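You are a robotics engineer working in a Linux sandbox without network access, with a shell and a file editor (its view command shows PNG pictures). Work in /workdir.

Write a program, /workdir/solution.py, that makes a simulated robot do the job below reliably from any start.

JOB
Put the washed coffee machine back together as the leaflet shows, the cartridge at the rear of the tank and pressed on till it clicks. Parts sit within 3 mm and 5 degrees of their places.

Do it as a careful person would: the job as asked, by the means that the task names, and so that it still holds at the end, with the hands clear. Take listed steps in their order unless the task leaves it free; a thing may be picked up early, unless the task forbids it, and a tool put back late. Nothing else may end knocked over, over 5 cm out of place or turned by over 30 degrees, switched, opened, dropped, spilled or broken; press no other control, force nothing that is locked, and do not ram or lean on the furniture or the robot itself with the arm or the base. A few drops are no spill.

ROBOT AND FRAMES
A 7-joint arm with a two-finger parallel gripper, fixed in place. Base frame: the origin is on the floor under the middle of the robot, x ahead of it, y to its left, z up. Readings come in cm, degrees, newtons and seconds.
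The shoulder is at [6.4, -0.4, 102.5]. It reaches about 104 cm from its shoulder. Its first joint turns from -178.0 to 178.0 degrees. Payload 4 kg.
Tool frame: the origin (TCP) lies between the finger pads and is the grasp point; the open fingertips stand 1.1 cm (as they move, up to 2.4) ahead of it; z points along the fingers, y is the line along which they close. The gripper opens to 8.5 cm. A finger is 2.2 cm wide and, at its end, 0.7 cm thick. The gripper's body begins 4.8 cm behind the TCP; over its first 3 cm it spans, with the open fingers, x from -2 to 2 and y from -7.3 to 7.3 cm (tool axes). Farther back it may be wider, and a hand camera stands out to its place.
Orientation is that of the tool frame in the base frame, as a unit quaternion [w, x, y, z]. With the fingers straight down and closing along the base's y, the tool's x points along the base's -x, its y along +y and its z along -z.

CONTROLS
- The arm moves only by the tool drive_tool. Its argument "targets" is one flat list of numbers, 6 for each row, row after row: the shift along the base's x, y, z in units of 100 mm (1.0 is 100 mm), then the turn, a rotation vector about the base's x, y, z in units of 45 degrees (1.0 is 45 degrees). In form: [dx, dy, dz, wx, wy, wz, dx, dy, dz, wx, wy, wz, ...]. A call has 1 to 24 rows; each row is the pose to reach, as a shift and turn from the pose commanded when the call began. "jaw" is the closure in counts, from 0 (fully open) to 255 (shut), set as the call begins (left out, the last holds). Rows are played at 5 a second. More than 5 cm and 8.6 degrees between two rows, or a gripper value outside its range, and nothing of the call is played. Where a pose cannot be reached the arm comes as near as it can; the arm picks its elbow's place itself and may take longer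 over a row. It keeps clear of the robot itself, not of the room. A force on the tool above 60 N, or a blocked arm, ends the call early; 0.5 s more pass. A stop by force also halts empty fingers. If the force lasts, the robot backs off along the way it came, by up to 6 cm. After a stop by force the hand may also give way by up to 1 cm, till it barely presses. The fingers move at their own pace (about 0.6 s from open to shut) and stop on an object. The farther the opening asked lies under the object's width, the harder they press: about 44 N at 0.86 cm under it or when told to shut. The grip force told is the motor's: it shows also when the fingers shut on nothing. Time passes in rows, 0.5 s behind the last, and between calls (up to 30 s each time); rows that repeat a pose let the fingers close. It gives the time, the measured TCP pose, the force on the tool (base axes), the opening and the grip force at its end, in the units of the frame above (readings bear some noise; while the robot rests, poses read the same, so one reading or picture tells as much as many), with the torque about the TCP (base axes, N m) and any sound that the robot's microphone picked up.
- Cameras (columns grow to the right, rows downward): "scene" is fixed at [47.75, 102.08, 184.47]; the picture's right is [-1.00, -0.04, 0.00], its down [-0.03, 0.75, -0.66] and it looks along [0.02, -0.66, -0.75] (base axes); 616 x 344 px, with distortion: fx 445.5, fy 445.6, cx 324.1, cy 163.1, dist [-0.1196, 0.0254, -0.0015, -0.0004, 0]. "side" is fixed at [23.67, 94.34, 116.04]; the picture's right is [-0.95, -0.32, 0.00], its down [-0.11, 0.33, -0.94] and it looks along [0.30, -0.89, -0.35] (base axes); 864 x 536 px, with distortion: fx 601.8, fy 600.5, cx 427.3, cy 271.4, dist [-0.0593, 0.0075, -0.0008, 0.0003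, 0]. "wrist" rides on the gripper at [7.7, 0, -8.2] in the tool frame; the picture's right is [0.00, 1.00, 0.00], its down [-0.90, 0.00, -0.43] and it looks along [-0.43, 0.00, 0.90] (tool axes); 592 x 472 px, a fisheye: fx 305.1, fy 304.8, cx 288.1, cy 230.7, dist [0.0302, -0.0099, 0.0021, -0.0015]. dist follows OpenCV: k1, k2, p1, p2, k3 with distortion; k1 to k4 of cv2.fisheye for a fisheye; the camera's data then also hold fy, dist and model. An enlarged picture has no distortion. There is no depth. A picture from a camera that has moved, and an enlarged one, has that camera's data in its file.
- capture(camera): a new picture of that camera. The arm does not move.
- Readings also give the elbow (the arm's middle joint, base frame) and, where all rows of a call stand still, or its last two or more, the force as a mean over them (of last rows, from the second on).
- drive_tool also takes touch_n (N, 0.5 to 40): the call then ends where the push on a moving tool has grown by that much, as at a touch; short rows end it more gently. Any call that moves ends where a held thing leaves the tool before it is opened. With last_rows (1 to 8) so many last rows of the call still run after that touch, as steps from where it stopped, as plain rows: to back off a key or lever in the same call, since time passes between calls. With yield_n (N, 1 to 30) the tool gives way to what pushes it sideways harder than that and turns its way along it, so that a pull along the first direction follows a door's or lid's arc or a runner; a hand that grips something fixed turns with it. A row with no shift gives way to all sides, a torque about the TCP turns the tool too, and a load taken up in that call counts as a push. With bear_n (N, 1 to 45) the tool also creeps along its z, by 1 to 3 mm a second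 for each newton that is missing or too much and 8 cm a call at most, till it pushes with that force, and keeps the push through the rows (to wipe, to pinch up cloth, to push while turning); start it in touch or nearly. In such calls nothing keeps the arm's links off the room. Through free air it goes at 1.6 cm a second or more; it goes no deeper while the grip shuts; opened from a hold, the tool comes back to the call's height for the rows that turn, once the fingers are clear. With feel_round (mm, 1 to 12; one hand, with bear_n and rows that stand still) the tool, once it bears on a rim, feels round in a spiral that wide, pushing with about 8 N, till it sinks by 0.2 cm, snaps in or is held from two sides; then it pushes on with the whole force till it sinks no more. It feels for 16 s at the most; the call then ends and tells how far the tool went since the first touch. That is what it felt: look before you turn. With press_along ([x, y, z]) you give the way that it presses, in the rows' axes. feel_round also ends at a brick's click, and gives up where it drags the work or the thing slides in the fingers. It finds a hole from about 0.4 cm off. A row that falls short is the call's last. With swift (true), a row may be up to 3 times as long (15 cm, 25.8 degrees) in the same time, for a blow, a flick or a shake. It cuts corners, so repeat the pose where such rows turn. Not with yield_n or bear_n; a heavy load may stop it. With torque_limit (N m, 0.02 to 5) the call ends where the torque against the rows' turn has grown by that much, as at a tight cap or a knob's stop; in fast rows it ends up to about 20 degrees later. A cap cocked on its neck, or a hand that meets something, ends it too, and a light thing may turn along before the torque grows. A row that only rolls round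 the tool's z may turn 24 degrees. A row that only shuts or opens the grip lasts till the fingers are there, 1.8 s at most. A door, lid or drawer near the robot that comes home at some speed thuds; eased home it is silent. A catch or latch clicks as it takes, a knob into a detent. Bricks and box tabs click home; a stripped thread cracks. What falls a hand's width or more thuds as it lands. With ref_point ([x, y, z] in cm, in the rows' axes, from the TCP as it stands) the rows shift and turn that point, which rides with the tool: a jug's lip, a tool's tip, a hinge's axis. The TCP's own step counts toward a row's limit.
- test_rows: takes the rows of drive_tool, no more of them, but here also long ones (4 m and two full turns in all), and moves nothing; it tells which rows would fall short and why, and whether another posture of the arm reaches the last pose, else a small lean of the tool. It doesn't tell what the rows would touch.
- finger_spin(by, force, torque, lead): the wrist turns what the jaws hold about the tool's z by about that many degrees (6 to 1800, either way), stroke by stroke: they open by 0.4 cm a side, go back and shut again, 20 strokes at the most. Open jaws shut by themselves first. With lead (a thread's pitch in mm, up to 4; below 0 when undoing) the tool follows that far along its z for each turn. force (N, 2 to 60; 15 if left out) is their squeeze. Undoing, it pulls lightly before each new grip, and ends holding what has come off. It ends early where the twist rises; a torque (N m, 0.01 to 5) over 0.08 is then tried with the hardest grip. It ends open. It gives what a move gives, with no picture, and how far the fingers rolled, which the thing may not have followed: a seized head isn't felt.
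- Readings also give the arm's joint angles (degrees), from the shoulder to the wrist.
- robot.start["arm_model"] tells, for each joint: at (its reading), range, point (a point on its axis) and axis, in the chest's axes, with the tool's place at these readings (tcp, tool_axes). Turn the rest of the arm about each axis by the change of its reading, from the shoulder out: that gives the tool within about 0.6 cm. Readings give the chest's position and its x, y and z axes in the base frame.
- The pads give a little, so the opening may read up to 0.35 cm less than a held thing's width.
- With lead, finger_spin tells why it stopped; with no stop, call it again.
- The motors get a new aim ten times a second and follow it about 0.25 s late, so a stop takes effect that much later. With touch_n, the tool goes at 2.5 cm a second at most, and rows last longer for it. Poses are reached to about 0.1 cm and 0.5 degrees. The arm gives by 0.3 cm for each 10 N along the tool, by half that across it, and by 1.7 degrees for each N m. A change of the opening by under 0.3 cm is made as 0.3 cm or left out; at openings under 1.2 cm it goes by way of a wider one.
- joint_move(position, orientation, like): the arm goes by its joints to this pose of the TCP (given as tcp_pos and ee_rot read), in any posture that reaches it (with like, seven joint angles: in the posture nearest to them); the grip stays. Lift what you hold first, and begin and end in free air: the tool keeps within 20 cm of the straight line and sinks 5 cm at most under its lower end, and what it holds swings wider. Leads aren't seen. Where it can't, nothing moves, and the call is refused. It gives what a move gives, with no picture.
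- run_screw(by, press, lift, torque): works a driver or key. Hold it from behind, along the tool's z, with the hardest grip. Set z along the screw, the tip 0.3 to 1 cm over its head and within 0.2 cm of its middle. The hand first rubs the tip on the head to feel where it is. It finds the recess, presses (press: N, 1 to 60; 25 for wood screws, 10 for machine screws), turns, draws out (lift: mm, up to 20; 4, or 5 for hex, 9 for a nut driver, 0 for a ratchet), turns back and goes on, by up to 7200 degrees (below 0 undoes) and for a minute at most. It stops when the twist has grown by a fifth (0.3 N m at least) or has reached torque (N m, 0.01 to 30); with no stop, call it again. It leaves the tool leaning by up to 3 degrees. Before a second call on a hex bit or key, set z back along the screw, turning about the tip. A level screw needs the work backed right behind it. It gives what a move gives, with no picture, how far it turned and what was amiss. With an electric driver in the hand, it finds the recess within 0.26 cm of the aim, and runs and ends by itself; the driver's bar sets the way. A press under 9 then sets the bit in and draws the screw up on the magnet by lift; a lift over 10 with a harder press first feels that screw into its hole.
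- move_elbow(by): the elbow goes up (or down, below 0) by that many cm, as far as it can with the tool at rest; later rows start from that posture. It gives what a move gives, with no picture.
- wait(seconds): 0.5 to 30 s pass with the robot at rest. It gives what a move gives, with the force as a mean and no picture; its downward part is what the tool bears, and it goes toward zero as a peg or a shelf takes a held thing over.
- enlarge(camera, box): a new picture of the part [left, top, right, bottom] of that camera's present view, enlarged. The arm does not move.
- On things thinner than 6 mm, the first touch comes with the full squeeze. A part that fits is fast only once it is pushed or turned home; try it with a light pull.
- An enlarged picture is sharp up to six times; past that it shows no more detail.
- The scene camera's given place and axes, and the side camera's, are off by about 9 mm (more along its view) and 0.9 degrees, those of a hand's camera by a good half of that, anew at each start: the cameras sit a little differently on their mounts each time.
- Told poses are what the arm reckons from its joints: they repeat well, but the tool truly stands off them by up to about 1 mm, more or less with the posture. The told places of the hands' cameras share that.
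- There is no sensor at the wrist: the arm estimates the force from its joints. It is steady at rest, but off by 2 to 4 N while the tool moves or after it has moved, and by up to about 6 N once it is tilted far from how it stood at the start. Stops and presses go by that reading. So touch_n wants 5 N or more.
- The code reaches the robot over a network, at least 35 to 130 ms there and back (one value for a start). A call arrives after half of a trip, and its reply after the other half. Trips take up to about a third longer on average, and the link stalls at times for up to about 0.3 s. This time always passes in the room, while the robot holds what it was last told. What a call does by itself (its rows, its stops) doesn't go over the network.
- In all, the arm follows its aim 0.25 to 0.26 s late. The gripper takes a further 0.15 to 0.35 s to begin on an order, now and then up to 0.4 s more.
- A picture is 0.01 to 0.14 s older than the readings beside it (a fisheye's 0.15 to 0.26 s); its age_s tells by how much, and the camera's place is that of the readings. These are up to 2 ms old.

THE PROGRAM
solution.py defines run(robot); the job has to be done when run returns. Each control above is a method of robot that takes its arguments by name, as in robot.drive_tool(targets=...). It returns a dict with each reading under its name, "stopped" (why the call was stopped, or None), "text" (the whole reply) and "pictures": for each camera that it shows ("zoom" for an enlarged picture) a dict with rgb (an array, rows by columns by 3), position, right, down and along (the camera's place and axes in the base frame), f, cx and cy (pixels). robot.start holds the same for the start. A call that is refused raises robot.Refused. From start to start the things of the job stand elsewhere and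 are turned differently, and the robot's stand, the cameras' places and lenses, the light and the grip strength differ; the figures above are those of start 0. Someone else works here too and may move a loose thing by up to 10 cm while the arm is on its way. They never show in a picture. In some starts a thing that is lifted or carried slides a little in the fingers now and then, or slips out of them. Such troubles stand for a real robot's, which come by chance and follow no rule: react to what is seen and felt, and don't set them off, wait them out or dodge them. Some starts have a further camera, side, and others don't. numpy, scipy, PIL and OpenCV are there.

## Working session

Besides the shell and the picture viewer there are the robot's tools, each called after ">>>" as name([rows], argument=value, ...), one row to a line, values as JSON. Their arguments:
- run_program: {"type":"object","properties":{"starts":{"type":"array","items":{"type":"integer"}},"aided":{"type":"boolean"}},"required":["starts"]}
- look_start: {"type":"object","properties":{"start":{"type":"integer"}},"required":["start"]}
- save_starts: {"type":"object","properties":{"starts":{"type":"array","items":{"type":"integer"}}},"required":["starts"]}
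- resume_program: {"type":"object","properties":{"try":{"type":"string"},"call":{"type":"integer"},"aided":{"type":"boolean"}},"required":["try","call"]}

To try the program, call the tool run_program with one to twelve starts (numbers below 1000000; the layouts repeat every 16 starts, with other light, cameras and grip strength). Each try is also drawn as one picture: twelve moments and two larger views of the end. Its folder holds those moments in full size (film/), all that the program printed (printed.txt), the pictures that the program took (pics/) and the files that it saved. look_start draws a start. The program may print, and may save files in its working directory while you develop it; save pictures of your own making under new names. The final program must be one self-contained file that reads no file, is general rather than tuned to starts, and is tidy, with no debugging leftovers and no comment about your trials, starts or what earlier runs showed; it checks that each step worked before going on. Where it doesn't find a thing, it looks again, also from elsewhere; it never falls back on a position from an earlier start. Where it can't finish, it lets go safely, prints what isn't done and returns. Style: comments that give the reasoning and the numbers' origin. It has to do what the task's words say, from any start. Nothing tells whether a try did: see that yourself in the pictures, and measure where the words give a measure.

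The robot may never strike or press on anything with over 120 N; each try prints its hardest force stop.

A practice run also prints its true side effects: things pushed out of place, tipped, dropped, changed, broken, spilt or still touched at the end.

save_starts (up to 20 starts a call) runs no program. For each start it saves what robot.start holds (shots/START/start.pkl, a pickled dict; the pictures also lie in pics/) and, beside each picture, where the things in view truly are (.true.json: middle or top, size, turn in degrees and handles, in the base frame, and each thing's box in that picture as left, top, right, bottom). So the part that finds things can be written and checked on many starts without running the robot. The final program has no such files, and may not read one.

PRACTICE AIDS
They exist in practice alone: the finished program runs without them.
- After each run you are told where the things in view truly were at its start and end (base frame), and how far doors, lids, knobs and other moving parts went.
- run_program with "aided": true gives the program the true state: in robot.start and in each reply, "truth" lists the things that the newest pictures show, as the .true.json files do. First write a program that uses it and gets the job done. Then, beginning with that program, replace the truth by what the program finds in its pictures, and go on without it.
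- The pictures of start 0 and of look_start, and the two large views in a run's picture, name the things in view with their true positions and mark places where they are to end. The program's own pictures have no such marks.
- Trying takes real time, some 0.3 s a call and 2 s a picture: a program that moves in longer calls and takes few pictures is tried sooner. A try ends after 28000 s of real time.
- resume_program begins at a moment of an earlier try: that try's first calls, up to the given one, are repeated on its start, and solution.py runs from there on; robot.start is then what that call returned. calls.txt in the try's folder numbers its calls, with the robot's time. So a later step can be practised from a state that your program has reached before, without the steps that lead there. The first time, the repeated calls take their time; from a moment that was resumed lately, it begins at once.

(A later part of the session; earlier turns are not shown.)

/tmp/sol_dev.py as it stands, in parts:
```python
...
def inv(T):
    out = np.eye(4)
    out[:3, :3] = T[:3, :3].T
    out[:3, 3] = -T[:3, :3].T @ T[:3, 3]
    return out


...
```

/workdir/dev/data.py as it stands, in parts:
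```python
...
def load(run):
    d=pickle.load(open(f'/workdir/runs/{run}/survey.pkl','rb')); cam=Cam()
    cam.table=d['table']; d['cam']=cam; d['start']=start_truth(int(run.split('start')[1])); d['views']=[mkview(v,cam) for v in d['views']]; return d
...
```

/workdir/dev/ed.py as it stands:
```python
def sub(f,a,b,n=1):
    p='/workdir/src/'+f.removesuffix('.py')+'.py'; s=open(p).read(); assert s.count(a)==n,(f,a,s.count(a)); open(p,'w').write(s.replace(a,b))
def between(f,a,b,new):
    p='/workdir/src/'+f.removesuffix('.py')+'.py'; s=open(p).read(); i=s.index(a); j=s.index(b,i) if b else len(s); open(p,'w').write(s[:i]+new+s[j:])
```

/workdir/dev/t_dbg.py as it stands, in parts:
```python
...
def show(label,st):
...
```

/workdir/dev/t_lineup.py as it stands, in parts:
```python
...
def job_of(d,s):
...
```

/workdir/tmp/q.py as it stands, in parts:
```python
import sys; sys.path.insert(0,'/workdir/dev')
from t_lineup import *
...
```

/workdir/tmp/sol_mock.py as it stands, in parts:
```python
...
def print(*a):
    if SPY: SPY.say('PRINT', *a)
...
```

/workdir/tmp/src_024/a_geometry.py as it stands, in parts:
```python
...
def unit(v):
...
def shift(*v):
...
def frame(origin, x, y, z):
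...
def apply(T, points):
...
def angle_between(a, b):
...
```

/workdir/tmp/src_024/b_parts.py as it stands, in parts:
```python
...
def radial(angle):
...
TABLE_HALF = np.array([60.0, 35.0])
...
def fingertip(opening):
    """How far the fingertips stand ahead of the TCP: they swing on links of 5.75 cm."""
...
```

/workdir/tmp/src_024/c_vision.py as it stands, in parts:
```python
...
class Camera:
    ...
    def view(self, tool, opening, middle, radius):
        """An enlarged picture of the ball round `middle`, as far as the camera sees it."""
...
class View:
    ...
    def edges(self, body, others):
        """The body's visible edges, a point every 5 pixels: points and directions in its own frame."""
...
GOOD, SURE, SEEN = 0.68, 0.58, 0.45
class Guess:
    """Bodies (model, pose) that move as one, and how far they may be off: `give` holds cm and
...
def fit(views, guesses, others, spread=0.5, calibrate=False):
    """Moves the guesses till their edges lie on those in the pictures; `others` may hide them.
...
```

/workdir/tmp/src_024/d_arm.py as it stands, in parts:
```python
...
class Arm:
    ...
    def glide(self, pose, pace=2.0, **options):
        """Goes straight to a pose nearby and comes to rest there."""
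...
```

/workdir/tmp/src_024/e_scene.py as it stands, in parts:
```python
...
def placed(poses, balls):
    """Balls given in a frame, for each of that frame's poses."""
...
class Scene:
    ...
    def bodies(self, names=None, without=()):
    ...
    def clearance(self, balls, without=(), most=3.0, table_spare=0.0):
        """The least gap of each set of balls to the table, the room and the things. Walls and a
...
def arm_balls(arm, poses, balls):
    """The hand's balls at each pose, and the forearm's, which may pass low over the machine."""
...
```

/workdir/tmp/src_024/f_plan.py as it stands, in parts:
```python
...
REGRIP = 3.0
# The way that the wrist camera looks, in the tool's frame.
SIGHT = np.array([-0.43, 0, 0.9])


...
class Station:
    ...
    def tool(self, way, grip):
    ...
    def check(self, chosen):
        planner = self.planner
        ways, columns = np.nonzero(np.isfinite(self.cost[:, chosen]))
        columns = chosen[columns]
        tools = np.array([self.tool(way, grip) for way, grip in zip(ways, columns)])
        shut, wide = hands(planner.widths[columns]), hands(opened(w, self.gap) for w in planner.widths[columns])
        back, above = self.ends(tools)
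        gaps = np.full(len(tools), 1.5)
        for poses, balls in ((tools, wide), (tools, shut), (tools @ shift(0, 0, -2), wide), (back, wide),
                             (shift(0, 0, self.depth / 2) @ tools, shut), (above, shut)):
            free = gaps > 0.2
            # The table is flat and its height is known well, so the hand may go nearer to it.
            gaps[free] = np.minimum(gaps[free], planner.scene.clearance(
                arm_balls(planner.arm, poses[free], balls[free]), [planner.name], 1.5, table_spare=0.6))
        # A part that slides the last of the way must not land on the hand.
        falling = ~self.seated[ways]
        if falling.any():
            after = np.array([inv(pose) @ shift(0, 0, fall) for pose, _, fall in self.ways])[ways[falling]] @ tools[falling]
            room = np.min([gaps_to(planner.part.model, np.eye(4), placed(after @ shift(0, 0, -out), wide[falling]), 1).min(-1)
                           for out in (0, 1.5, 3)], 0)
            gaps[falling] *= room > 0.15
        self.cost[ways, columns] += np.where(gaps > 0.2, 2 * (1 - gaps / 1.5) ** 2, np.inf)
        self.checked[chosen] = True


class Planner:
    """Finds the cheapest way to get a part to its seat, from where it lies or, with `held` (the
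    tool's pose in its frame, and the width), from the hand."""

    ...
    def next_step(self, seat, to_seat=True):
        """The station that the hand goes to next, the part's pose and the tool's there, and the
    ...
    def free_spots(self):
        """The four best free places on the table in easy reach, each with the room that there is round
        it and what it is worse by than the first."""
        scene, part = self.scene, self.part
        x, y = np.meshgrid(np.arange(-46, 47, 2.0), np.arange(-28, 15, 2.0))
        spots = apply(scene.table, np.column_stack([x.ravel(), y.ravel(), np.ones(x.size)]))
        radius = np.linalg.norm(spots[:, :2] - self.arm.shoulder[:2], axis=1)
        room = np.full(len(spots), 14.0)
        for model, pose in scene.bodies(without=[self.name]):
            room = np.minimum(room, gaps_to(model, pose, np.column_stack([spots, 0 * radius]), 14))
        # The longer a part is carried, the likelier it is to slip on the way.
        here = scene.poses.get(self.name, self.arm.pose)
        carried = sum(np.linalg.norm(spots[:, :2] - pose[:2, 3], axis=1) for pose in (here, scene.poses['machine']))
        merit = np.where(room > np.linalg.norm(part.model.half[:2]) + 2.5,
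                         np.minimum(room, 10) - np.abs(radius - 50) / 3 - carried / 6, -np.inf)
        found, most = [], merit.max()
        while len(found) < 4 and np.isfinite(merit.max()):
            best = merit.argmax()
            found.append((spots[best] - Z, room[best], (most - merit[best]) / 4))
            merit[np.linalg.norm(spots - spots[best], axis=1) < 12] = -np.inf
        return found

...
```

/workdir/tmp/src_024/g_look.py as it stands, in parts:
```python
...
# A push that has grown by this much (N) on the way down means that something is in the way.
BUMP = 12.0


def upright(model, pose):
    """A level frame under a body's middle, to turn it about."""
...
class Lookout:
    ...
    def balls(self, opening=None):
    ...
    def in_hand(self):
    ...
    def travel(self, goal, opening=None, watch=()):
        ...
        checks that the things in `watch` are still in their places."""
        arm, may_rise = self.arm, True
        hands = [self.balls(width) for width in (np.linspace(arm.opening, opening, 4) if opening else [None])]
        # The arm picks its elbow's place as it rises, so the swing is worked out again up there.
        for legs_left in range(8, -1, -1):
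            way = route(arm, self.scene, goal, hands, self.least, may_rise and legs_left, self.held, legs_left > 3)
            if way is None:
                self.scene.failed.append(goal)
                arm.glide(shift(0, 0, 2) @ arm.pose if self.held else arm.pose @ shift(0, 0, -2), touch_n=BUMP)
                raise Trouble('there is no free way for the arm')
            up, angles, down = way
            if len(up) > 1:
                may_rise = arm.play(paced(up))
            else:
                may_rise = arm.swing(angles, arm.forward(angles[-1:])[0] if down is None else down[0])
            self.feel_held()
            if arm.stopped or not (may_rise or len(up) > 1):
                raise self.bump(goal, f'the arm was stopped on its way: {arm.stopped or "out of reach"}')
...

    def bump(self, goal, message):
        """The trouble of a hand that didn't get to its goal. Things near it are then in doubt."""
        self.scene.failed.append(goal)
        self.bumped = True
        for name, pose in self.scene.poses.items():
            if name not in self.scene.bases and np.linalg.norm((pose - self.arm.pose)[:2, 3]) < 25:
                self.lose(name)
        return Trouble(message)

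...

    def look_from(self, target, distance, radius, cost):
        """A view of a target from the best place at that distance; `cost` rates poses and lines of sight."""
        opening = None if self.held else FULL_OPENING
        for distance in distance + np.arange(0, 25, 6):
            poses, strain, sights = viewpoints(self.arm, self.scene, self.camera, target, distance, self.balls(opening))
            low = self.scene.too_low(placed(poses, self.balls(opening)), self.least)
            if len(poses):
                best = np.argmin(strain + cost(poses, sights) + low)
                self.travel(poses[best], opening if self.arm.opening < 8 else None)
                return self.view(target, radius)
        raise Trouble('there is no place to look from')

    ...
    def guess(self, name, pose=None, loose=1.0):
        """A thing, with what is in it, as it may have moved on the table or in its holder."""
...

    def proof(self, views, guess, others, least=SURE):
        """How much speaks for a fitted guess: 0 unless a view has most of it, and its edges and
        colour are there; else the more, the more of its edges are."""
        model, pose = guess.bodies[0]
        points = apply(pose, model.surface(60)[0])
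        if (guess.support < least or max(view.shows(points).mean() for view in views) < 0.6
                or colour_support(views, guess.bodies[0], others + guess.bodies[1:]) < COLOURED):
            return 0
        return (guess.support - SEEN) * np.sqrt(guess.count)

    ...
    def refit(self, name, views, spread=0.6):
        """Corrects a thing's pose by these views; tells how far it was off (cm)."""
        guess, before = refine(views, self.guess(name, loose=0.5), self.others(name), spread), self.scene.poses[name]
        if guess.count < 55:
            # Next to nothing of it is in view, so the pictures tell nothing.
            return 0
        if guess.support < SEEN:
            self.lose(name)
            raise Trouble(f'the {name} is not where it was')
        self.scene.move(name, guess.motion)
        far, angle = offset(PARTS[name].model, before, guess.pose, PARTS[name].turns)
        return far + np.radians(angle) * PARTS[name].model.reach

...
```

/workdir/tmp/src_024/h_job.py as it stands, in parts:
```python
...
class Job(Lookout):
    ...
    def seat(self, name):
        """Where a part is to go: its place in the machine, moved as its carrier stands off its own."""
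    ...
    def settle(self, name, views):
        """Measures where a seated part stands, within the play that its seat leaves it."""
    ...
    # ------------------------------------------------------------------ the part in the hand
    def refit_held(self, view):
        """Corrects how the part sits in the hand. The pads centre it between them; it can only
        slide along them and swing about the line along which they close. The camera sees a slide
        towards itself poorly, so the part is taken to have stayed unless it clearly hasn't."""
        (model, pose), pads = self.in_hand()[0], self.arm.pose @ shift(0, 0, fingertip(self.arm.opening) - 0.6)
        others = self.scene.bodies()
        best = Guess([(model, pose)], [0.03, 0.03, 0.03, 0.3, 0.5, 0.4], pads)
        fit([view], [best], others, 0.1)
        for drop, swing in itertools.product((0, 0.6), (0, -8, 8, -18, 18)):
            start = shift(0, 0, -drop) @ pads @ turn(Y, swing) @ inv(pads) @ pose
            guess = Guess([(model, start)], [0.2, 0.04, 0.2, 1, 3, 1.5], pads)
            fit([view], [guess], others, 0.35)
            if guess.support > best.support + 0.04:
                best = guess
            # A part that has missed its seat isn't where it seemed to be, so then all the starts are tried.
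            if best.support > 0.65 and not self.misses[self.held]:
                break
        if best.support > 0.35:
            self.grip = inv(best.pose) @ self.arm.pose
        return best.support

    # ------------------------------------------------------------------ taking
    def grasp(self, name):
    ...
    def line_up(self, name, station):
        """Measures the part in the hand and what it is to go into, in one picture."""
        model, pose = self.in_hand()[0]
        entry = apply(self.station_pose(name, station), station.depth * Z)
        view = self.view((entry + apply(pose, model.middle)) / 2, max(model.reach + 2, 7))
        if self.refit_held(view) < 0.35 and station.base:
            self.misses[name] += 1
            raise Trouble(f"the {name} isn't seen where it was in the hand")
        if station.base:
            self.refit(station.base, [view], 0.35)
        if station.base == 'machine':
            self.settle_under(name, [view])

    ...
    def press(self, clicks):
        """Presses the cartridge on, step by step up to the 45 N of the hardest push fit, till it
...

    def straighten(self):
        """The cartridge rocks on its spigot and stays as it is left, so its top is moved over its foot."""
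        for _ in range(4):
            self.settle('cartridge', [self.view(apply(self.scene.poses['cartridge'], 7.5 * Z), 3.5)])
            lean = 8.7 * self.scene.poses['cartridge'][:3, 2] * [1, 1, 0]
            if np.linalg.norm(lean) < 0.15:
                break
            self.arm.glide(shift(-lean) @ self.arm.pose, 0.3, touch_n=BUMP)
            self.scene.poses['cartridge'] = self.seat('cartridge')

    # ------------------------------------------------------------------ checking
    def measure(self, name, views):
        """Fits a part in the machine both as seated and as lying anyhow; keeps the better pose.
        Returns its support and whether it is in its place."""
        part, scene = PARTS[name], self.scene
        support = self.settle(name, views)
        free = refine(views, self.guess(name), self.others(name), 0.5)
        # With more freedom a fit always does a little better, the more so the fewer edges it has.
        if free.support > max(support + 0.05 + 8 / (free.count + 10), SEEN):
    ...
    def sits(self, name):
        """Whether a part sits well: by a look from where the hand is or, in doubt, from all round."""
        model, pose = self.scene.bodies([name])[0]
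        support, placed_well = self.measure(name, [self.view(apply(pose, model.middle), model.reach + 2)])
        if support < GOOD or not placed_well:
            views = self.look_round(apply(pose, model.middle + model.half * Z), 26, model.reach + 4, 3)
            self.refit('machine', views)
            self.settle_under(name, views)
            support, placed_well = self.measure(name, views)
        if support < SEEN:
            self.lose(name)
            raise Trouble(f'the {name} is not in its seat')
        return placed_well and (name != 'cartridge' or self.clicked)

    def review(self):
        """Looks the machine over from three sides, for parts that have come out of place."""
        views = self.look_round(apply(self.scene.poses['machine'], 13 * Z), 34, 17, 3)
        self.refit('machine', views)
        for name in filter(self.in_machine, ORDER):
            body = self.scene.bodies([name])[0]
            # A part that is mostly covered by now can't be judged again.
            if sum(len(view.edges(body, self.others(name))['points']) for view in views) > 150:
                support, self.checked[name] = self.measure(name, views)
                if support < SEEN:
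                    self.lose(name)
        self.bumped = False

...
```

```bash
cd /workdir && cat > tmp/e1.py <<'E'
import sys; sys.path.insert(0,'/workdir/dev')
from ed import *
sub('f_plan','''# The way that the wrist camera looks, in the tool's frame.
SIGHT = np.array([-0.43, 0, 0.9])
''','''# Where the wrist camera sits and the way that it looks, in the tool's frame.
EYE, SIGHT = np.array([7.7, 0, -8.2]), np.array([-0.43, 0, 0.9])
''')
sub('f_plan','''        self.cost[ways, columns] += np.where(gaps > 0.2, 2 * (1 - gaps / 1.5) ** 2, np.inf)
''','''        self.cost[ways, columns] += np.where(gaps > 0.2, 2 * (1 - gaps / 1.5) ** 2, np.inf)
        if self.base and len(ways):
            # The camera should see the part as it waits over its holder; its line of sight is a row of balls.
            middle = apply(self.pose, planner.part.model.middle) + (self.depth + 1.2) * Z
            sight = np.linspace(placed(above, np.array([[*EYE, 0.3]]))[:, 0], [*middle, 0.3], 30, axis=1)
            self.cost[ways, columns] += 2.5 * (planner.scene.clearance(sight, [planner.name], 0.5) < 0)
''')
sub('f_plan','''        merit = np.where(room > np.linalg.norm(part.model.half[:2]) + 2.5,
                         np.minimum(room, 10) - np.abs(radius - 50) / 3 - carried / 6, -np.inf)
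''','''        # If it slips near the table's front edge, it may roll over that.
        inland = np.minimum(y.ravel() + TABLE_HALF[1], 18)
        merit = np.where(room > np.linalg.norm(part.model.half[:2]) + 2.5,
                         np.minimum(room, 10) + inland / 2 - np.abs(radius - 50) / 3 - carried / 6, -np.inf)
''')
sub('g_look','''BUMP = 12.0
''','''BUMP = 12.0
# So few points of its edges, a third of what the smallest part has in full view, tell nothing about a thing.
FEW = 55
''')
sub('g_look','''        if guess.count < 55:
            # Next to nothing of it is in view, so the pictures tell nothing.
            return 0
''','''        if guess.count < FEW:
            return 0
''')
sub('g_look','''                arm.glide(shift(0, 0, 2) @ arm.pose if self.held else arm.pose @ shift(0, 0, -2), touch_n=BUMP)
''','''                self.edge_away()
''')
sub('g_look','''    def bump(self, goal, message):''','''    def edge_away(self):
        """Moves the hand by 2 cm: up, back or aside, whichever way has the most room."""
        arm = self.arm
        ways = [Z, -arm.pose[:3, 2], *(unit(radial(side) + Z / 3) for side in range(0, 360, 45))]
        poses = np.array([[shift(far * way) @ arm.pose for far in (1, 2)] for way in ways])
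        room = self.scene.clearance(arm_balls(arm, poses, self.balls())).sum(1)
        arm.glide(poses[room.argmax(), 1], touch_n=BUMP)

    def bump(self, goal, message):''')
sub('g_look','''    def look_from(self''','''    def looks_steeply(self):
        """Whether the camera looks down enough to tell how far from it a thing stands."""
        return angle_between(self.arm.pose[:3, :3] @ SIGHT, -Z) < 45

    def look_from(self''')
sub('g_look','''    def proof(self''','''    def edge_count(self, name, views):
        """How many points of a thing's edges the views can show."""
        return sum(len(view.edges(self.scene.bodies([name])[0], self.others(name))['points']) for view in views)

    def proof(self''')
sub('h_job','''        towards itself poorly, so the part is taken to have stayed unless it clearly hasn't."""
        (model, pose), pads = self.in_hand()[0], self.arm.pose @ shift(0, 0, fingertip(self.arm.opening) - 0.6)
        others = self.scene.bodies()
        best = Guess([(model, pose)], [0.03, 0.03, 0.03, 0.3, 0.5, 0.4], pads)
        fit([view], [best], others, 0.1)
''','''        towards itself poorly, so the part is taken to have stayed unless it clearly hasn't.
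        Tells whether it is where it now seems, as far as the view can show."""
        (model, pose), pads, others = self.in_hand()[0], self.pads(), self.scene.bodies()
        best = Guess([(model, pose)], [0.03, 0.03, 0.03, 0.3, 0.5, 0.4], pads)
        fit([view], [best], others, 0.1)
        if best.count < FEW:
            return True
''')
sub('h_job','''        return best.support

    # ------------------------------------------------------------------ taking''','''        return best.support > 0.35

    # ------------------------------------------------------------------ taking''')
sub('h_job','''    def refit_held(self, view):''','''    def pads(self):
        """The middle of where the pads press."""
        return self.arm.pose @ shift(0, 0, fingertip(self.arm.opening) - 0.6)

    def refit_held(self, view):''')
sub('h_job','if self.refit_held(view) < 0.35 and station.base:','if not self.refit_held(view) and station.base:')
between('h_job','    def straighten(self):','    # ------------------------------------------------------------------ checking','''    def straighten(self):
        """The cartridge rocks on its spigot and stays as it is left, so its top is moved over its
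        foot: by sight if the camera can tell, else by where the pads hold it."""
        arm, poses = self.arm, self.scene.poses
        for _ in range(4):
            if self.looks_steeply():
                self.settle('cartridge', [self.view(self.top('cartridge'), 3.5)])
                top = self.top('cartridge')
            else:
                pose = arm.pose @ inv(self.grip)
                top = apply(pose, (inv(pose) @ self.pads())[2, 3] * Z)
            lean = (top - self.seat('cartridge')[:3, 3]) * [1, 1, 0]
            if np.linalg.norm(lean) < 0.15:
                break
            arm.glide(shift(-lean) @ arm.pose, 0.3, touch_n=BUMP)
            poses['cartridge'] = self.seat('cartridge')

''')
sub('h_job','''        support, placed_well = self.measure(name, [self.view(apply(pose, model.middle), model.reach + 2)])
        if support < GOOD or not placed_well:
''','''        views = [self.view(apply(pose, model.middle), model.reach + 2)]
        support, placed_well = self.measure(name, views)
        if not (placed_well and support > GOOD and self.looks_steeply() and self.edge_count(name, views) > FEW):
''')
sub('h_job','''            body = self.scene.bodies([name])[0]
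            # A part that is mostly covered by now can't be judged again.
            if sum(len(view.edges(body, self.others(name))['points']) for view in views) > 150:
''','''            # A part that is mostly covered by now can't be judged again.
            if self.edge_count(name, views) > FEW * len(views):
''')
E
cat dev/ed.py; python3 tmp/e1.py; grep -n "def straighten" -A22 src/h_job.py
```

```text
def sub(f,a,b,n=1):
    p='/workdir/src/'+f.removesuffix('.py')+'.py'; s=open(p).read(); assert s.count(a)==n,(f,a,s.count(a)); open(p,'w').write(s.replace(a,b))
def between(f,a,b,new):
    p='/workdir/src/'+f.removesuffix('.py')+'.py'; s=open(p).read(); i=s.index(a); j=s.index(b,i) if b else len(s); open(p,'w').write(s[:i]+new+s[j:])
298:    def straighten(self):
299-        """The cartridge rocks on its spigot and stays as it is left, so its top is moved over its
300-        foot: by sight if the camera can tell, else by where the pads hold it."""
301-        arm, poses = self.arm, self.scene.poses
302-        for _ in range(4):
303-            if self.looks_steeply():
304-                self.settle('cartridge', [self.view(self.top('cartridge'), 3.5)])
305-                top = self.top('cartridge')
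306-            else:
307-                pose = arm.pose @ inv(self.grip)
308-                top = apply(pose, (inv(pose) @ self.pads())[2, 3] * Z)
309-            lean = (top - self.seat('cartridge')[:3, 3]) * [1, 1, 0]
310-            if np.linalg.norm(lean) < 0.15:
311-                break
312-            arm.glide(shift(-lean) @ arm.pose, 0.3, touch_n=BUMP)
313-            poses['cartridge'] = self.seat('cartridge')
314-
315-    # ------------------------------------------------------------------ checking
316-    def measure(self, name, views):
317-        """Fits a part in the machine both as seated and as lying anyhow; keeps the better pose.
318-        Returns its support and whether it is in its place."""
319-        part, scene = PARTS[name], self.scene
320-        support = self.settle(name, views)
```

```bash
cd /workdir && cat > tmp/e2.py <<'E'
import sys; sys.path.insert(0,'/workdir/dev')
from ed import *
sub('h_job',"self.settle('cartridge', [self.view(self.top('cartridge'), 3.5)])","self.settle('cartridge', [self.view(apply(poses['cartridge'], 7.5 * Z), 3.5)])")
sub('g_look','a third of what the smallest part has in full view','under half of what a small part has in full view')
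E
python3 tmp/e2.py; cat > tmp/q.py <<'E'
import sys,time; sys.path.insert(0,'/workdir/dev')
from t_lineup import *
for run in ('024_start1041','024_start1035','023_start1012','023_start1037','024_start1039'):
    d=pickle.load(open('/workdir/runs/%s/shots.pkl'%run,'rb'))
    V=[s for s in d['shots'] if s['kind']=='view' and s['held']=='scoop']
    seen=set()
    for s in V:
        key=tuple(s['grip'][:3,2].round(0))+(round(s['width'],0),round(s['grip'][2,3]))
        if key in seen: continue
        seen.add(key)
        job=job_of(d,s); t=time.time()
        try:
            p=Planner(job.arm,job.scene,'scoop',(job.grip,job.width)); st,pose,tool,_,_=p.next_step(job.seat('scoop'))
        except Trouble as e: print(run,s['n'],e); continue
        M=job.scene.poses['machine']; last,g=p.path[-1]; tool=last.tool(last.cost[:,g].argmin(),g)
        print(run,s['n'],[x[0].base for x in p.path],'%.1f'%p.total,'cam',apply(inv(M)@tool,EYE).round(1),'%.1fs'%(time.time()-t))
E
python3 tmp/q.py
```

```text
024_start1041 473 [None, None, 'block', 'block', 'machine'] 15.1 cam [ 5.5 -5.2 23.5] 6.4s
024_start1041 500 ['block', 'block', 'machine'] 8.1 cam [ 5.5 -5.2 23.5] 2.3s
024_start1041 533 ['machine'] 5.1 cam [-9.9 -5.2 23.6] 0.1s
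024_start1041 644 [None, None, 'machine'] 10.0 cam [-2.2 -6.5 19.6] 2.4s
024_start1035 443 ['block', 'block', 'machine'] 9.7 cam [ 5.5 -5.2 23.5] 2.1s
024_start1035 472 ['machine'] 5.4 cam [-10.   -5.2  23.6] 0.1s
024_start1035 540 ['block', 'block', 'machine'] 8.0 cam [ 5.5 -5.2 23.5] 2.1s
023_start1012 448 [None, None, 'block', 'block', 'machine'] 15.1 cam [ 5.5 -5.2 23.5] 4.1s
023_start1012 474 ['block', 'block', 'machine'] 7.6 cam [ 5.5 -5.2 23.5] 1.7s
023_start1012 499 ['machine'] 5.1 cam [-9.8 -5.2 23.5] 0.1s
023_start1037 399 [None, None, 'block', 'block', 'machine'] 14.9 cam [ 5.5 -5.2 23.5] 5.2s
023_start1037 426 ['block', 'block', 'machine'] 8.7 cam [ 5.5 -5.2 23.5] 1.9s
023_start1037 455 ['machine'] 5.1 cam [-9.9 -5.2 23.5] 0.1s
024_start1039 463 [None, None, 'block', 'block', 'machine'] 18.5 cam [ -2.2 -18.3   9.7] 3.6s
024_start1039 493 ['block', 'block', 'machine'] 11.2 cam [ -2.2 -18.3   9.7] 2.4s
024_start1039 519 ['block', 'block', 'machine'] 9.6 cam [ -2.2 -18.3   9.7] 2.1s
024_start1039 567 ['machine'] 2.3 cam [ -2.2 -18.4   9.7] 0.1s
```

```bash
cd /workdir && cat mocks dv && ./mocks 0 3 >/dev/null 2>&1; cat tmp/mocks.txt; ./dv; cp -r src tmp/src_025
```

```text
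#!/bin/sh
# mocks FROM TO : kinematic mock on these seeds (>=100 shuffled), summary in tmp/mocks.txt
cd /workdir; python3 build.py dev/truthpose.py dev/spy.py >/dev/null; cp solution.py tmp/sol_mock.py
seq $1 $2 | SOL=/workdir/tmp/sol_mock.py OMP_NUM_THREADS=1 xargs -P 2 -I{} sh -c 'python3 dev/mock.py {} 2>&1 | grep -vE "^\[[0-9]+\] *$|cpu|together again" | sort | uniq -c | sort -k2 | cut -c1-150 | tail -5 | sed "s/^/{}: /"; grep -q "Trying\|Stopping\|Trace" tmp/mock{}/log.txt || rm -f tmp/mock{}/shots.pkl' > tmp/mocks.txt
#!/bin/sh
cd /workdir && python3 build.py dev/truthpose.py dev/spy.py
0:       1 0 calls 325 pics 153 sim 707 real 72
1:       1 1 calls 364 pics 171 sim 788 real 88
2:       1 2 calls 324 pics 155 sim 707 real 70
3:       1 3 calls 336 pics 155 sim 732 real 70
2615 lines
```

>>> run_program(starts=[1042,1043,1044,1045,1046,1047,1049,1051,1055,1057], aided=true)

```text
start 1042: the program ran to its end; ended at 1199 s after 655 calls; force stops 0; side effects: none; picture: runs/025_start1042/film.png
truly, at the start (base frame, cm): coffee machine middle [55.3, 1.0, 82.5], turned -75.0 degrees; water tank middle [75.4, 14.0, 79.0], turned -128.0 degrees; riser pipe middle [46.8, 35.7, 80.2], turned -102.0 degrees; tank lid middle [70.0, 25.4, 75.2], turned -94.0 degrees; coffee jug middle [60.9, -26.1, 78.0], turned -105.0 degrees; jug lid middle [63.7, -40.3, 75.1], turned -98.0 degrees; mixing tube middle [45.4, 28.8, 78.6], turned -102.0 degrees; basket bracket middle [38.0, -12.1, 75.4], turned -90.0 degrees; filter basket middle [36.0, -26.7, 77.0], turned 63.0 degrees; mesh filter middle [48.2, -21.9, 76.3], turned -85.0 degrees; basket lid middle [45.7, -44.0, 75.8], turned 172.0 degrees; outlet arm middle [37.3, 5.0, 75.2],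 turned 130.0 degrees; coffee scoop middle [33.7, 38.7, 74.9], turned 60.0 degrees; filter cartridge middle [52.8, 51.3, 75.3], turned -121.0 degrees
truly, at the end (base frame, cm): coffee machine middle [55.3, 1.0, 82.5], turned -75.0 degrees; water tank middle [53.1, 9.3, 90.0], turned -75.0 degrees; riser pipe middle [53.1, 9.3, 91.2], turned 105.0 degrees; tank lid middle [53.1, 9.4, 95.6], turned -75.0 degrees; coffee jug middle [57.1, -5.6, 80.6], turned -76.0 degrees; jug lid middle [56.6, -3.8, 85.0], turned -105.0 degrees; mixing tube middle [56.6, -3.8, 82.8], turned 105.0 degrees; basket bracket middle [56.0, -1.5, 89.3], turned -75.0 degrees; filter basket middle [56.6, -3.8, 90.2], turned 139.0 degrees; mesh filter middle [56.6, -3.8, 90.0], turned 95.0 degrees; basket lid middle [56.6, -3.8, 94.5], turned -51.0 degrees; outlet arm middle [54.9, 2.7, 97.0], turned -75.0 degrees; coffee scoop middle [49.7, 1.8, 81.2], turned -77.0 degrees; filter cartridge middle [56.3, 10.1, 89.9], turned 6.0 degrees; drying block middle [45.4, 28.8, 75.6], turned -102.0 degrees
truly, parts that move: microwave start button slides from 0 (shut) to 2 (open) mm: -0 at the start, -0 to -0 on the way, -0 at the end
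[52] Trying again: the tank has slipped out of the fingers.
[200] Trying again: the tank lid is not where it was.
[310] The jug lid doesn't sit well and is set right.
[346] The jug lid doesn't sit well and is set right.
[529] The basket lid doesn't sit well and is set right.
[653] The coffee machine is together again.
[655] OFF: cartridge [-0.03  0.12  0.2 ] yaw 0 tilt 1
[655] calls 655 time 1189.5 cpu 184

start 1043: the program ran to its end; ended at 1268 s after 659 calls; force stops 0; side effects: none; picture: runs/025_start1043/film.png
truly, at the start (base frame, cm): coffee machine middle [69.2, 29.6, 82.5], turned -41.0 degrees; water tank middle [58.2, 47.9, 79.0], turned -60.0 degrees; riser pipe middle [29.5, 34.4, 80.2], turned -49.0 degrees; tank lid middle [47.3, 55.0, 75.2], turned -109.0 degrees; coffee jug middle [86.3, 11.6, 78.0], turned -52.0 degrees; jug lid middle [98.2, 5.9, 75.1], turned 136.0 degrees; mixing tube middle [34.2, 29.2, 78.6], turned -49.0 degrees; basket bracket middle [60.1, 4.7, 75.4], turned -45.0 degrees; filter basket middle [71.7, -7.2, 77.0], turned -40.0 degrees; mesh filter middle [67.1, 11.3, 76.3], turned -46.0 degrees; basket lid middle [88.8, -10.7, 75.8], turned -68.0 degrees; outlet arm middle [52.6, 21.8, 75.2], turned -41.0 degrees; coffee scoop middle [47.2, 11.9, 74.9], turned -31.0 degrees; filter cartridge middle [46.2, 39.3, 75.3], turned 59.0 degrees; drying block middle [34.2, 29.2, 75.6], turned -49.0 degrees
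truly, at the end (base frame, cm): coffee machine middle [69.2, 29.6, 82.5], turned -41.0 degrees; water tank middle [62.8, 35.1, 90.0], turned -40.0 degrees; riser pipe middle [62.9, 35.1, 91.2], turned -10.0 degrees; tank lid middle [62.7, 35.1, 95.6], turned -40.0 degrees; coffee jug middle [74.5, 25.0, 80.6], turned -41.0 degrees; jug lid middle [73.0, 26.3, 85.0], turned -160.0 degrees; mixing tube middle [73.0, 26.3, 82.8], turned -37.0 degrees; basket bracket middle [71.2, 27.9, 89.3], turned -41.0 degrees; filter basket middle [73.1, 26.3, 90.2], turned -22.0 degrees; mesh filter middle [73.1, 26.1, 90.0], turned 44.0 degrees; basket lid middle [73.2, 26.2, 94.5], turned -8.0 degrees; outlet arm middle [72.7, 32.5, 84.4], turned 22.0 degrees; coffee scoop middle [64.2, 27.1, 81.2], turned -42.0 degrees; filter cartridge middle [64.9, 37.5, 89.8], turned -136.0 degrees
[294] Trying again: the bracket has slipped out of the fingers.
[538] The outlet arm doesn't sit well and is set right.
[564] HEARD 564 thud None
[575] Trying again: the outlet arm is not in its seat.
[656] Stopping: the outlet arm is nowhere to be seen.
[657] Not done: outlet arm.
[659] OFF: mesh [ 0.24 -0.08 -0.03] yaw 0 tilt 1; basket lid [ 0.35  0.06 -0.03] yaw 0 tilt 1; outlet arm [  2.49   4.48 -12.7 ] yaw 63 tilt 100
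[659] calls 659 time 1267.3 cpu 355

start 1044: the program ran to its end; ended at 1183 s after 653 calls; force stops 0; side effects: none; picture: runs/025_start1044/film.png
truly, at the start (base frame, cm): coffee machine middle [68.0, 15.0, 82.5], turned -95.0 degrees; water tank middle [66.5, 40.1, 79.0], turned -86.0 degrees; riser pipe middle [47.0, 47.5, 80.2], turned -95.0 degrees; tank lid middle [67.2, 52.2, 75.2], turned -22.0 degrees; coffee jug middle [71.0, -6.5, 78.0], turned -90.0 degrees; jug lid middle [72.2, -24.0, 75.1], turned 141.0 degrees; mixing tube middle [46.4, 40.5, 78.6], turned -95.0 degrees; basket bracket middle [48.0, 1.4, 75.4], turned -88.0 degrees; filter basket middle [46.2, -16.9, 77.0], turned -128.0 degrees; mesh filter middle [58.5, -6.0, 76.3], turned -103.0 degrees; basket lid middle [59.5, -18.1, 75.8], turned -81.0 degrees; outlet arm middle [50.1, 18.6, 75.2], turned -62.0 degrees; coffee scoop middle [51.0, 46.5, 75.0], turned -11.0 degrees; filter cartridge middle [49.6, 62.5, 75.3], turned 122.0 degrees; drying block middle [46.4, 40.5, 75.6], turned -95.0 degrees
truly, at the end (base frame, cm): coffee machine middle [68.0, 15.0, 82.5], turned -95.0 degrees; water tank middle [68.7, 23.5, 90.0], turned -95.0 degrees; riser pipe middle [68.7, 23.5, 91.2], turned 175.0 degrees; tank lid middle [68.8, 23.5, 95.6], turned -95.0 degrees; coffee jug middle [67.5, 8.1, 80.6], turned -95.0 degrees; jug lid middle [67.6, 10.0, 85.0], turned -114.0 degrees; mixing tube middle [67.5, 9.9, 82.8], turned -80.0 degrees; basket bracket middle [67.8, 12.5, 89.3], turned -95.0 degrees; filter basket middle [67.5, 10.2, 90.2], turned -93.0 degrees; mesh filter middle [67.5, 10.1, 90.0], turned 58.0 degrees; basket lid middle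 [67.5, 10.1, 94.5], turned 125.0 degrees; outlet arm middle [68.1, 16.8, 97.0], turned -95.0 degrees; coffee scoop middle [63.1, 17.7, 81.2], turned -96.0 degrees; filter cartridge middle [71.9, 23.2, 89.7], turned -145.0 degrees
truly, parts that move: microwave start button slides from 0 (shut) to 2 (open) mm: -0 at the start, -0 to -0 on the way, -0 at the end
[78] The tank doesn't sit well and is set right.
[266] Trying again: the jug has slipped out of the fingers.
[492] The basket lid doesn't sit well and is set right.
[651] Not done: jug.
[653] OFF: 
[653] calls 653 time 1177.8 cpu 176

start 1045: the program ran to its end; ended at 1023 s after 523 calls; force stops 0; side effects: none; picture: runs/025_start1045/film.png
truly, at the start (base frame, cm): coffee machine middle [54.5, 1.5, 82.5], turned -90.0 degrees; water tank middle [61.8, 20.2, 79.0], turned 82.0 degrees; riser pipe middle [36.3, 34.7, 80.2], turned -93.0 degrees; tank lid middle [68.9, 32.4, 75.2], turned 2.0 degrees; coffee jug middle [62.4, -20.2, 78.0], turned -93.0 degrees; jug lid middle [62.5, -33.7, 75.1], turned -101.0 degrees; mixing tube middle [36.0, 27.8, 78.6], turned -93.0 degrees; basket bracket middle [41.3, -12.5, 75.4], turned -87.0 degrees; filter basket middle [37.2, -38.5, 77.0], turned 12.0 degrees; mesh filter middle [67.1, -47.3, 76.3], turned -128.0 degrees; basket lid middle [49.9, -28.6, 75.8], turned -77.0 degrees; outlet arm middle [37.9, 6.5, 75.2], turned -15.0 degrees; coffee scoop middle [66.6, 3.0, 74.9], turned 23.0 degrees; filter cartridge middle [46.9, 23.0, 75.3], turned 79.0 degrees; drying block middle [36.0, 27.8, 75.6], turned -93.0 degrees
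truly, at the end (base frame, cm): coffee machine middle [54.5, 1.5, 82.5], turned -90.0 degrees; water tank middle [54.5, 10.0, 90.0], turned -90.0 degrees; riser pipe middle [54.5, 10.0, 91.2], turned 90.0 degrees; tank lid middle [54.6, 10.0, 95.6], turned -90.0 degrees; coffee jug middle [54.5, -5.4, 80.6], turned -90.0 degrees; jug lid middle [54.6, -3.4, 85.0], turned 49.0 degrees; mixing tube middle [54.5, -3.4, 82.8], turned -90.0 degrees; basket bracket middle [54.5, -1.1, 89.3], turned -90.0 degrees; filter basket middle [54.5, -3.4, 90.2], turned 105.0 degrees; mesh filter middle [54.5, -3.4, 90.0], turned -7.0 degrees; basket lid middle [54.5, -3.4, 94.5], turned -19.0 degrees; outlet arm middle [54.5, 3.3, 97.0], turned -90.0 degrees; coffee scoop middle [49.3, 3.7, 81.2], turned -90.0 degrees; filter cartridge middle [57.7, 10.0, 89.8], turned -173.0 degrees; drying block middle [35.9, 27.8, 75.6], turned -93.0 degrees
truly, parts that move: microwave start button slides from 0 (shut) to 2 (open) mm: -0 at the start, -0 to -0 on the way, -0 at the end
[205] Trying again: the fingers shut to 6.3 cm on the jug, not to 7.5.
[521] The coffee machine is together again.
[523] OFF: 
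[523] calls 523 time 1018.0 cpu 151

start 1046: the program ran to its end; ended at 1014 s after 495 calls; force stops 0; side effects: none; picture: runs/025_start1046/film.png
truly, at the start (base frame, cm): coffee machine middle [67.3, 10.4, 82.5], turned 92.0 degrees; water tank middle [83.9, 12.7, 79.0], turned -13.0 degrees; riser pipe middle [49.9, 41.8, 80.2], turned -96.0 degrees; tank lid middle [86.4, 30.0, 75.2], turned -83.0 degrees; coffee jug middle [75.8, -11.3, 78.0], turned -78.0 degrees; jug lid middle [67.5, -42.5, 75.1], turned -105.0 degrees; mixing tube middle [49.2, 34.8, 78.6], turned -96.0 degrees; basket bracket middle [54.0, -11.6, 75.4], turned -92.0 degrees; filter basket middle [49.6, -31.3, 77.0], turned 144.0 degrees; mesh filter middle [64.2, -9.7, 76.3], turned 85.0 degrees; basket lid middle [67.5, -25.7, 75.8], turned 170.0 degrees; outlet arm middle [51.5, 10.5, 75.2], turned -134.0 degrees; coffee scoop middle [54.0, 20.8, 74.9], turned -62.0 degrees; filter cartridge middle [64.6, 35.7, 75.3], turned 75.0 degrees; drying block middle [49.2, 34.8, 75.6], turned -96.0 degrees
truly, at the end (base frame, cm): coffee machine middle [67.3, 10.4, 82.5], turned 92.0 degrees; water tank middle [67.5, 1.9, 90.0], turned 92.0 degrees; riser pipe middle [67.5, 1.9, 91.2], turned -178.0 degrees; tank lid middle [67.6, 1.9, 95.6], turned -88.0 degrees; coffee jug middle [67.0, 17.3, 80.6], turned 92.0 degrees; jug lid middle [67.2, 15.4, 85.0], turned -25.0 degrees; mixing tube middle [67.2, 15.4, 82.8], turned -74.0 degrees; basket bracket middle [67.2, 13.0, 89.3], turned 92.0 degrees; filter basket middle [67.1, 15.3, 90.2], turned 175.0 degrees; mesh filter middle [67.1, 15.4, 90.0], turned 28.0 degrees; basket lid middle [67.2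, 15.3, 94.5], turned -114.0 degrees; outlet arm middle [67.3, 8.6, 97.0], turned 91.0 degrees; coffee scoop middle [72.6, 8.4, 81.2], turned 92.0 degrees; filter cartridge middle [64.4, 1.8, 89.8], turned -156.0 degrees; drying block middle [49.1, 34.8, 75.6], turned -96.0 degrees
truly, parts that move: microwave start button slides from 0 (shut) to 2 (open) mm: -0 at the start, -0 to -0 on the way, -0 at the end
[493] The coffee machine is together again.
[495] OFF: 
[495] calls 495 time 1008.8 cpu 159

start 1047: the program ran to its end; ended at 1120 s after 571 calls; force stops 0; side effects: none; picture: runs/025_start1047/film.png
truly, at the start (base frame, cm): coffee machine middle [50.3, 38.7, 82.5], turned -34.0 degrees; water tank middle [40.1, 59.4, 79.0], turned -155.0 degrees; riser pipe middle [15.1, 52.1, 80.2], turned -46.0 degrees; tank lid middle [27.6, 74.7, 75.2], turned 67.0 degrees; coffee jug middle [75.7, 29.1, 78.0], turned -43.0 degrees; jug lid middle [87.2, 16.7, 75.1], turned 92.0 degrees; mixing tube middle [20.0, 47.0, 78.6], turned -46.0 degrees; basket bracket middle [47.7, 16.2, 75.4], turned -49.0 degrees; filter basket middle [57.8, 2.3, 77.0], turned 85.0 degrees; mesh filter middle [64.9, 22.6, 76.3], turned 127.0 degrees; basket lid middle [74.7, 7.5, 75.8], turned -110.0 degrees; outlet arm middle [31.0, 27.3, 75.2], turned 137.0 degrees; coffee scoop middle [33.8, 31.9, 74.9], turned -133.0 degrees; filter cartridge middle [21.9, 58.7, 75.3], turned -112.0 degrees; drying block middle [20.0, 47.0, 75.6], turned -46.0 degrees
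truly, at the end (base frame, cm): coffee machine middle [50.3, 38.7, 82.5], turned -34.0 degrees; water tank middle [43.3, 43.5, 90.0], turned -34.0 degrees; riser pipe middle [43.3, 43.5, 91.2], turned 155.0 degrees; tank lid middle [43.4, 43.5, 95.6], turned -34.0 degrees; coffee jug middle [56.1, 34.8, 80.6], turned -35.0 degrees; jug lid middle [54.4, 35.9, 85.0], turned 174.0 degrees; mixing tube middle [54.4, 35.9, 82.8], turned 131.0 degrees; basket bracket middle [52.5, 37.3, 89.3], turned -34.0 degrees; filter basket middle [54.4, 36.0, 90.2], turned -56.0 degrees; mesh filter middle [54.4, 36.0, 90.0], turned -85.0 degrees; basket lid middle [54.5, 36.1, 94.5], turned -28.0 degrees; outlet arm middle [48.9, 39.7, 97.0], turned -34.0 degrees; coffee scoop middle [45.6, 35.7, 81.2], turned -35.0 degrees; filter cartridge middle [45.2, 46.2, 89.8], turned 101.0 degrees; drying block middle [19.8, 46.9, 75.6], turned -46.0 degrees
[77] Trying again: the cartridge has slipped out of the fingers.
[281] Trying again: the jug lid has slipped out of the fingers.
[569] The coffee machine is together again.
[571] OFF: 
[571] calls 571 time 1115.5 cpu 175

start 1049: the program ran to its end; ended at 1162 s after 606 calls; force stops 0; side effects: none; picture: runs/025_start1049/film.png
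truly, at the start (base frame, cm): coffee machine middle [64.0, 2.1, 82.5], turned -80.0 degrees; water tank middle [63.4, 24.7, 79.0], turned 97.0 degrees; riser pipe middle [51.1, 34.0, 80.2], turned -89.0 degrees; tank lid middle [62.8, 35.5, 75.2], turned -61.0 degrees; coffee jug middle [72.3, -24.5, 78.0], turned 74.0 degrees; jug lid middle [52.4, -46.1, 75.1], turned -46.0 degrees; mixing tube middle [51.2, 27.0, 78.6], turned -89.0 degrees; basket bracket middle [47.6, -12.8, 75.4], turned -91.0 degrees; filter basket middle [46.1, -28.9, 77.0], turned -10.0 degrees; mesh filter middle [48.2, 7.4, 76.3], turned 147.0 degrees; basket lid middle [59.3, -30.9, 75.8], turned 94.0 degrees; outlet arm middle [42.8, 36.7, 75.2], turned 92.0 degrees; coffee scoop middle [76.3, 25.1, 74.9], turned 96.0 degrees; filter cartridge middle [61.1, 47.0, 75.3], turned -154.0 degrees
truly, at the end (base frame, cm): coffee machine middle [64.0, 2.1, 82.5], turned -80.0 degrees; water tank middle [62.5, 10.6, 90.0], turned -80.0 degrees; riser pipe middle [62.5, 10.5, 91.2], turned -81.0 degrees; tank lid middle [62.6, 10.5, 95.6], turned -80.0 degrees; coffee jug middle [65.2, -4.8, 80.6], turned -80.0 degrees; jug lid middle [65.0, -2.9, 85.0], turned 25.0 degrees; mixing tube middle [65.1, -2.9, 82.8], turned -110.0 degrees; basket bracket middle [64.5, -0.4, 89.3], turned -80.0 degrees; filter basket middle [64.9, -2.7, 90.2], turned 35.0 degrees; mesh filter middle [64.8, -2.8, 90.0], turned 33.0 degrees; basket lid middle [64.9, -2.8, 94.5], turned 156.0 degrees; outlet arm middle [63.7, 3.8, 97.0], turned -80.0 degrees; coffee scoop middle [58.5, 3.4, 81.2], turned -80.0 degrees; filter cartridge middle [65.7, 11.1, 89.8], turned -110.0 degrees; drying block middle [51.2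, 27.1, 75.6], turned -89.0 degrees
truly, parts that move: microwave start button slides from 0 (shut) to 2 (open) mm: -0 at the start, -0 to -0 on the way, -0 at the end
[86] HEARD 86 thud cartridge
[87] Trying again: the cartridge has slipped out of the fingers.
[454] The basket lid doesn't sit well and is set right.
[604] The coffee machine is together again.
[606] OFF: tube [ 0.12  0.22 -0.  ] yaw 0 tilt 0
[606] calls 606 time 1158.1 cpu 193

start 1051: the program ran to its end; ended at 1031 s after 540 calls; force stops 0; side effects: none; picture: runs/025_start1051/film.png
truly, at the start (base frame, cm): coffee machine middle [55.3, 41.6, 82.5], turned -49.0 degrees; water tank middle [39.2, 52.9, 79.0], turned 149.0 degrees; riser pipe middle [18.0, 51.6, 80.2], turned -40.0 degrees; tank lid middle [35.5, 70.0, 75.2], turned -26.0 degrees; coffee jug middle [77.2, 29.6, 78.0], turned -69.0 degrees; jug lid middle [84.6, 13.1, 75.1], turned 99.0 degrees; mixing tube middle [23.3, 47.1, 78.6], turned -40.0 degrees; basket bracket middle [47.3, 18.2, 75.4], turned -47.0 degrees; filter basket middle [59.3, 4.7, 77.0], turned -75.0 degrees; mesh filter middle [63.8, 20.8, 76.3], turned -63.0 degrees; basket lid middle [73.8, -4.2, 75.8], turned -175.0 degrees; outlet arm middle [36.6, 30.7, 75.2], turned -171.0 degrees; coffee scoop middle [6.9, 58.1, 74.9], turned 58.0 degrees; filter cartridge middle [15.4, 66.5, 75.3], turned -176.0 degrees; drying block middle [23.3, 47.1, 75.6], turned -40.0 degrees
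truly, at the end (base frame, cm): coffee machine middle [55.3, 41.5, 82.5], turned -49.0 degrees; water tank middle [49.7, 47.9, 90.0], turned -49.0 degrees; riser pipe middle [49.7, 47.9, 91.2], turned -139.0 degrees; tank lid middle [49.7, 47.9, 95.6], turned -49.0 degrees; coffee jug middle [59.9, 36.3, 80.6], turned -49.0 degrees; jug lid middle [58.5, 37.8, 85.0], turned 52.0 degrees; mixing tube middle [58.6, 37.8, 82.8], turned 176.0 degrees; basket bracket middle [57.0, 39.6, 89.3], turned -49.0 degrees; filter basket middle [58.5, 37.8, 90.2], turned 146.0 degrees; mesh filter middle [58.5, 37.7, 90.0], turned 64.0 degrees; basket lid middle [58.6, 37.8, 94.5], turned -118.0 degrees; outlet arm middle [54.1, 42.9, 97.0], turned -49.0 degrees; coffee scoop middle [49.9, 39.8, 81.2], turned -50.0 degrees; filter cartridge middle [52.2, 50.0, 89.8], turned -132.0 degrees; drying block middle [23.3, 47.0, 75.6], turned -40.0 degrees
truly, parts that move: microwave start button slides from 0 (shut) to 2 (open) mm: -0 at the start, -0 to -0 on the way, -0 at the end
[63] Trying again: the tank stops 0.7 cm short.
[88] The tank doesn't sit well and is set right.
[538] The coffee machine is together again.
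[540] OFF: 
[540] calls 540 time 1026.4 cpu 141

start 1055: the program ran to its end; ended at 1474 s after 677 calls; force stops 0; side effects: none; picture: runs/025_start1055/film.png
truly, at the start (base frame, cm): coffee machine middle [79.1, 17.0, 82.5], turned -1.0 degrees; water tank middle [65.7, 32.5, 79.0], turned -149.0 degrees; riser pipe middle [50.7, 38.3, 80.2], turned -95.0 degrees; tank lid middle [71.3, 50.3, 75.2], turned -40.0 degrees; coffee jug middle [70.8, -20.9, 78.0], turned -67.0 degrees; jug lid middle [74.4, -40.6, 75.1], turned -56.0 degrees; mixing tube middle [50.1, 31.3, 78.6], turned -95.0 degrees; basket bracket middle [65.5, -0.7, 75.4], turned 20.0 degrees; filter basket middle [43.8, -12.1, 77.0], turned 35.0 degrees; mesh filter middle [57.5, -15.0, 76.3], turned -103.0 degrees; basket lid middle [52.7, -38.3, 75.8], turned 56.0 degrees; outlet arm middle [53.5, 8.3, 75.2], turned -98.0 degrees; coffee scoop middle [40.4, 20.0, 74.9], turned -49.0 degrees; filter cartridge middle [56.1, 51.5, 75.3], turned 101.0 degrees
truly, at the end (base frame, cm): coffee machine middle [79.1, 16.8, 82.5], turned -2.0 degrees; water tank middle [70.6, 17.1, 90.0], turned -1.0 degrees; riser pipe middle [70.6, 17.0, 91.2], turned -169.0 degrees; tank lid middle [70.6, 17.1, 95.6], turned -2.0 degrees; coffee jug middle [86.0, 16.6, 80.6], turned -2.0 degrees; jug lid middle [84.1, 16.7, 85.0], turned 44.0 degrees; mixing tube middle [84.2, 16.7, 82.8], turned -82.0 degrees; basket bracket middle [81.7, 16.7, 89.3], turned -2.0 degrees; filter basket middle [84.0, 16.7, 90.2], turned -10.0 degrees; mesh filter middle [83.9, 16.6, 90.0], turned -17.0 degrees; basket lid middle [84.0, 16.7, 94.5], turned 157.0 degrees; outlet arm middle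 [53.5, 8.3, 75.2], turned -98.0 degrees; coffee scoop middle [76.7, 11.7, 81.3], turned 36.0 degrees; filter cartridge middle [70.7, 20.3, 89.8], turned -67.0 degrees
truly, parts that move: microwave start button slides from 0 (shut) to 2 (open) mm: -0 at the start, -0 to -0 on the way, -0 at the end
[84] Trying again: the cartridge is not where it was.
[142] Trying again: the cartridge has slipped out of the fingers.
[586] Trying again: the scoop is not in its seat.
[674] Stopping: the scoop is nowhere to be seen.
[675] Not done: scoop, outlet arm.
[677] OFF: scoop [-0.02  0.02 -0.  ] yaw 38 tilt 0; outlet arm [-23.54  -9.39 -21.9 ] yaw -96 tilt 0
[677] calls 677 time 1473.3 cpu 638

start 1057: the program ran to its end; ended at 152 s after 95 calls; force stops 0; side effects: none; picture: runs/025_start1057/film.png
truly, at the start (base frame, cm): coffee machine middle [68.8, 2.3, 82.5], turned -96.0 degrees; water tank middle [67.3, 22.6, 79.0], turned -90.0 degrees; riser pipe middle [53.5, 34.5, 80.2], turned -90.0 degrees; tank lid middle [81.0, 28.3, 75.2], turned 31.0 degrees; coffee jug middle [74.2, -25.2, 78.0], turned -87.0 degrees; jug lid middle [74.7, -41.6, 75.1], turned -76.0 degrees; mixing tube middle [53.5, 27.5, 78.6], turned -90.0 degrees; basket bracket middle [50.4, -11.5, 75.4], turned 165.0 degrees; filter basket middle [50.9, -25.0, 77.0], turned -78.0 degrees; mesh filter middle [63.7, -18.9, 76.3], turned -89.0 degrees; basket lid middle [55.7, -39.3, 75.8], turned 5.0 degrees; outlet arm middle [53.9, 4.6, 75.2], turned 107.0 degrees; coffee scoop middle [57.6, 35.6, 74.9], turned 17.0 degrees; filter cartridge middle [62.8, 41.8, 75.3], turned 93.0 degrees
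truly, at the end (base frame, cm): coffee machine middle [68.8, 2.3, 82.5], turned -96.0 degrees; water tank middle [67.3, 22.6, 79.0], turned -90.0 degrees; riser pipe middle [53.5, 34.5, 80.2], turned -90.0 degrees; tank lid middle [81.0, 28.3, 75.2], turned 31.0 degrees; coffee jug middle [74.2, -25.2, 78.0], turned -87.0 degrees; jug lid middle [74.7, -41.6, 75.1], turned -76.0 degrees; mixing tube middle [53.5, 27.5, 78.6], turned -90.0 degrees; basket bracket middle [50.4, -11.5, 75.4], turned 165.0 degrees; filter basket middle [50.9, -25.0, 77.0], turned -78.0 degrees; mesh filter middle [63.7, -18.9, 76.3], turned -89.0 degrees; basket lid middle [55.7, -39.3, 75.8], turned 5.0 degrees; outlet arm middle [53.9, 4.6, 75.2], turned 107.0 degrees; coffee scoop middle [57.6, 35.6, 74.9], turned 17.0 degrees; filter cartridge middle [62.8, 41.8, 75.3], turned 93.0 degrees
truly, parts that move: microwave start button slides from 0 (shut) to 2 (open) mm: -0 at the start, -0 to -0 on the way, -0 at the end
[92] Stopping: the machine is nowhere to be seen.
[93] Not done: tank, cartridge, pipe, tank lid, jug, jug lid, tube, bracket, basket, mesh, basket lid, scoop, outlet arm.
[95] OFF: tank [-11.53  -3.61 -11.  ] yaw 6 tilt 0; cartridge [-30.16 -13.3  -14.4 ] yaw 0 tilt 90; pipe [-21.92 -18.58 -11.  ] yaw 0 tilt 0; tank lid [-18.63   9.42 -20.47] yaw -53 tilt 0; jug [19.95  8.24 -2.63] yaw 9 tilt 0; jug lid [38.04 10.46 -9.9 ] yaw 0 tilt 0; tube [-28.46 -17.85  -4.2 ] yaw 0 tilt 0; bracket [ 13.05 -16.86 -13.99] yaw -99 tilt 0; basket [ 24.02 -14.95 -13.27] yaw 0 tilt 0; mesh [ 16.62  -2.86 -13.73] yaw 0 tilt 0; basket lid [ 37.84  -8.68 -18.73] yaw 0 tilt 0; scoop [-29.75  -9.42  -6.4 ] yaw 113 tilt 90; outlet arm [  1.02 -15.06 -21.9 ] yaw -157 tilt 0
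[95] calls 95 time 152.2 cpu 25
```

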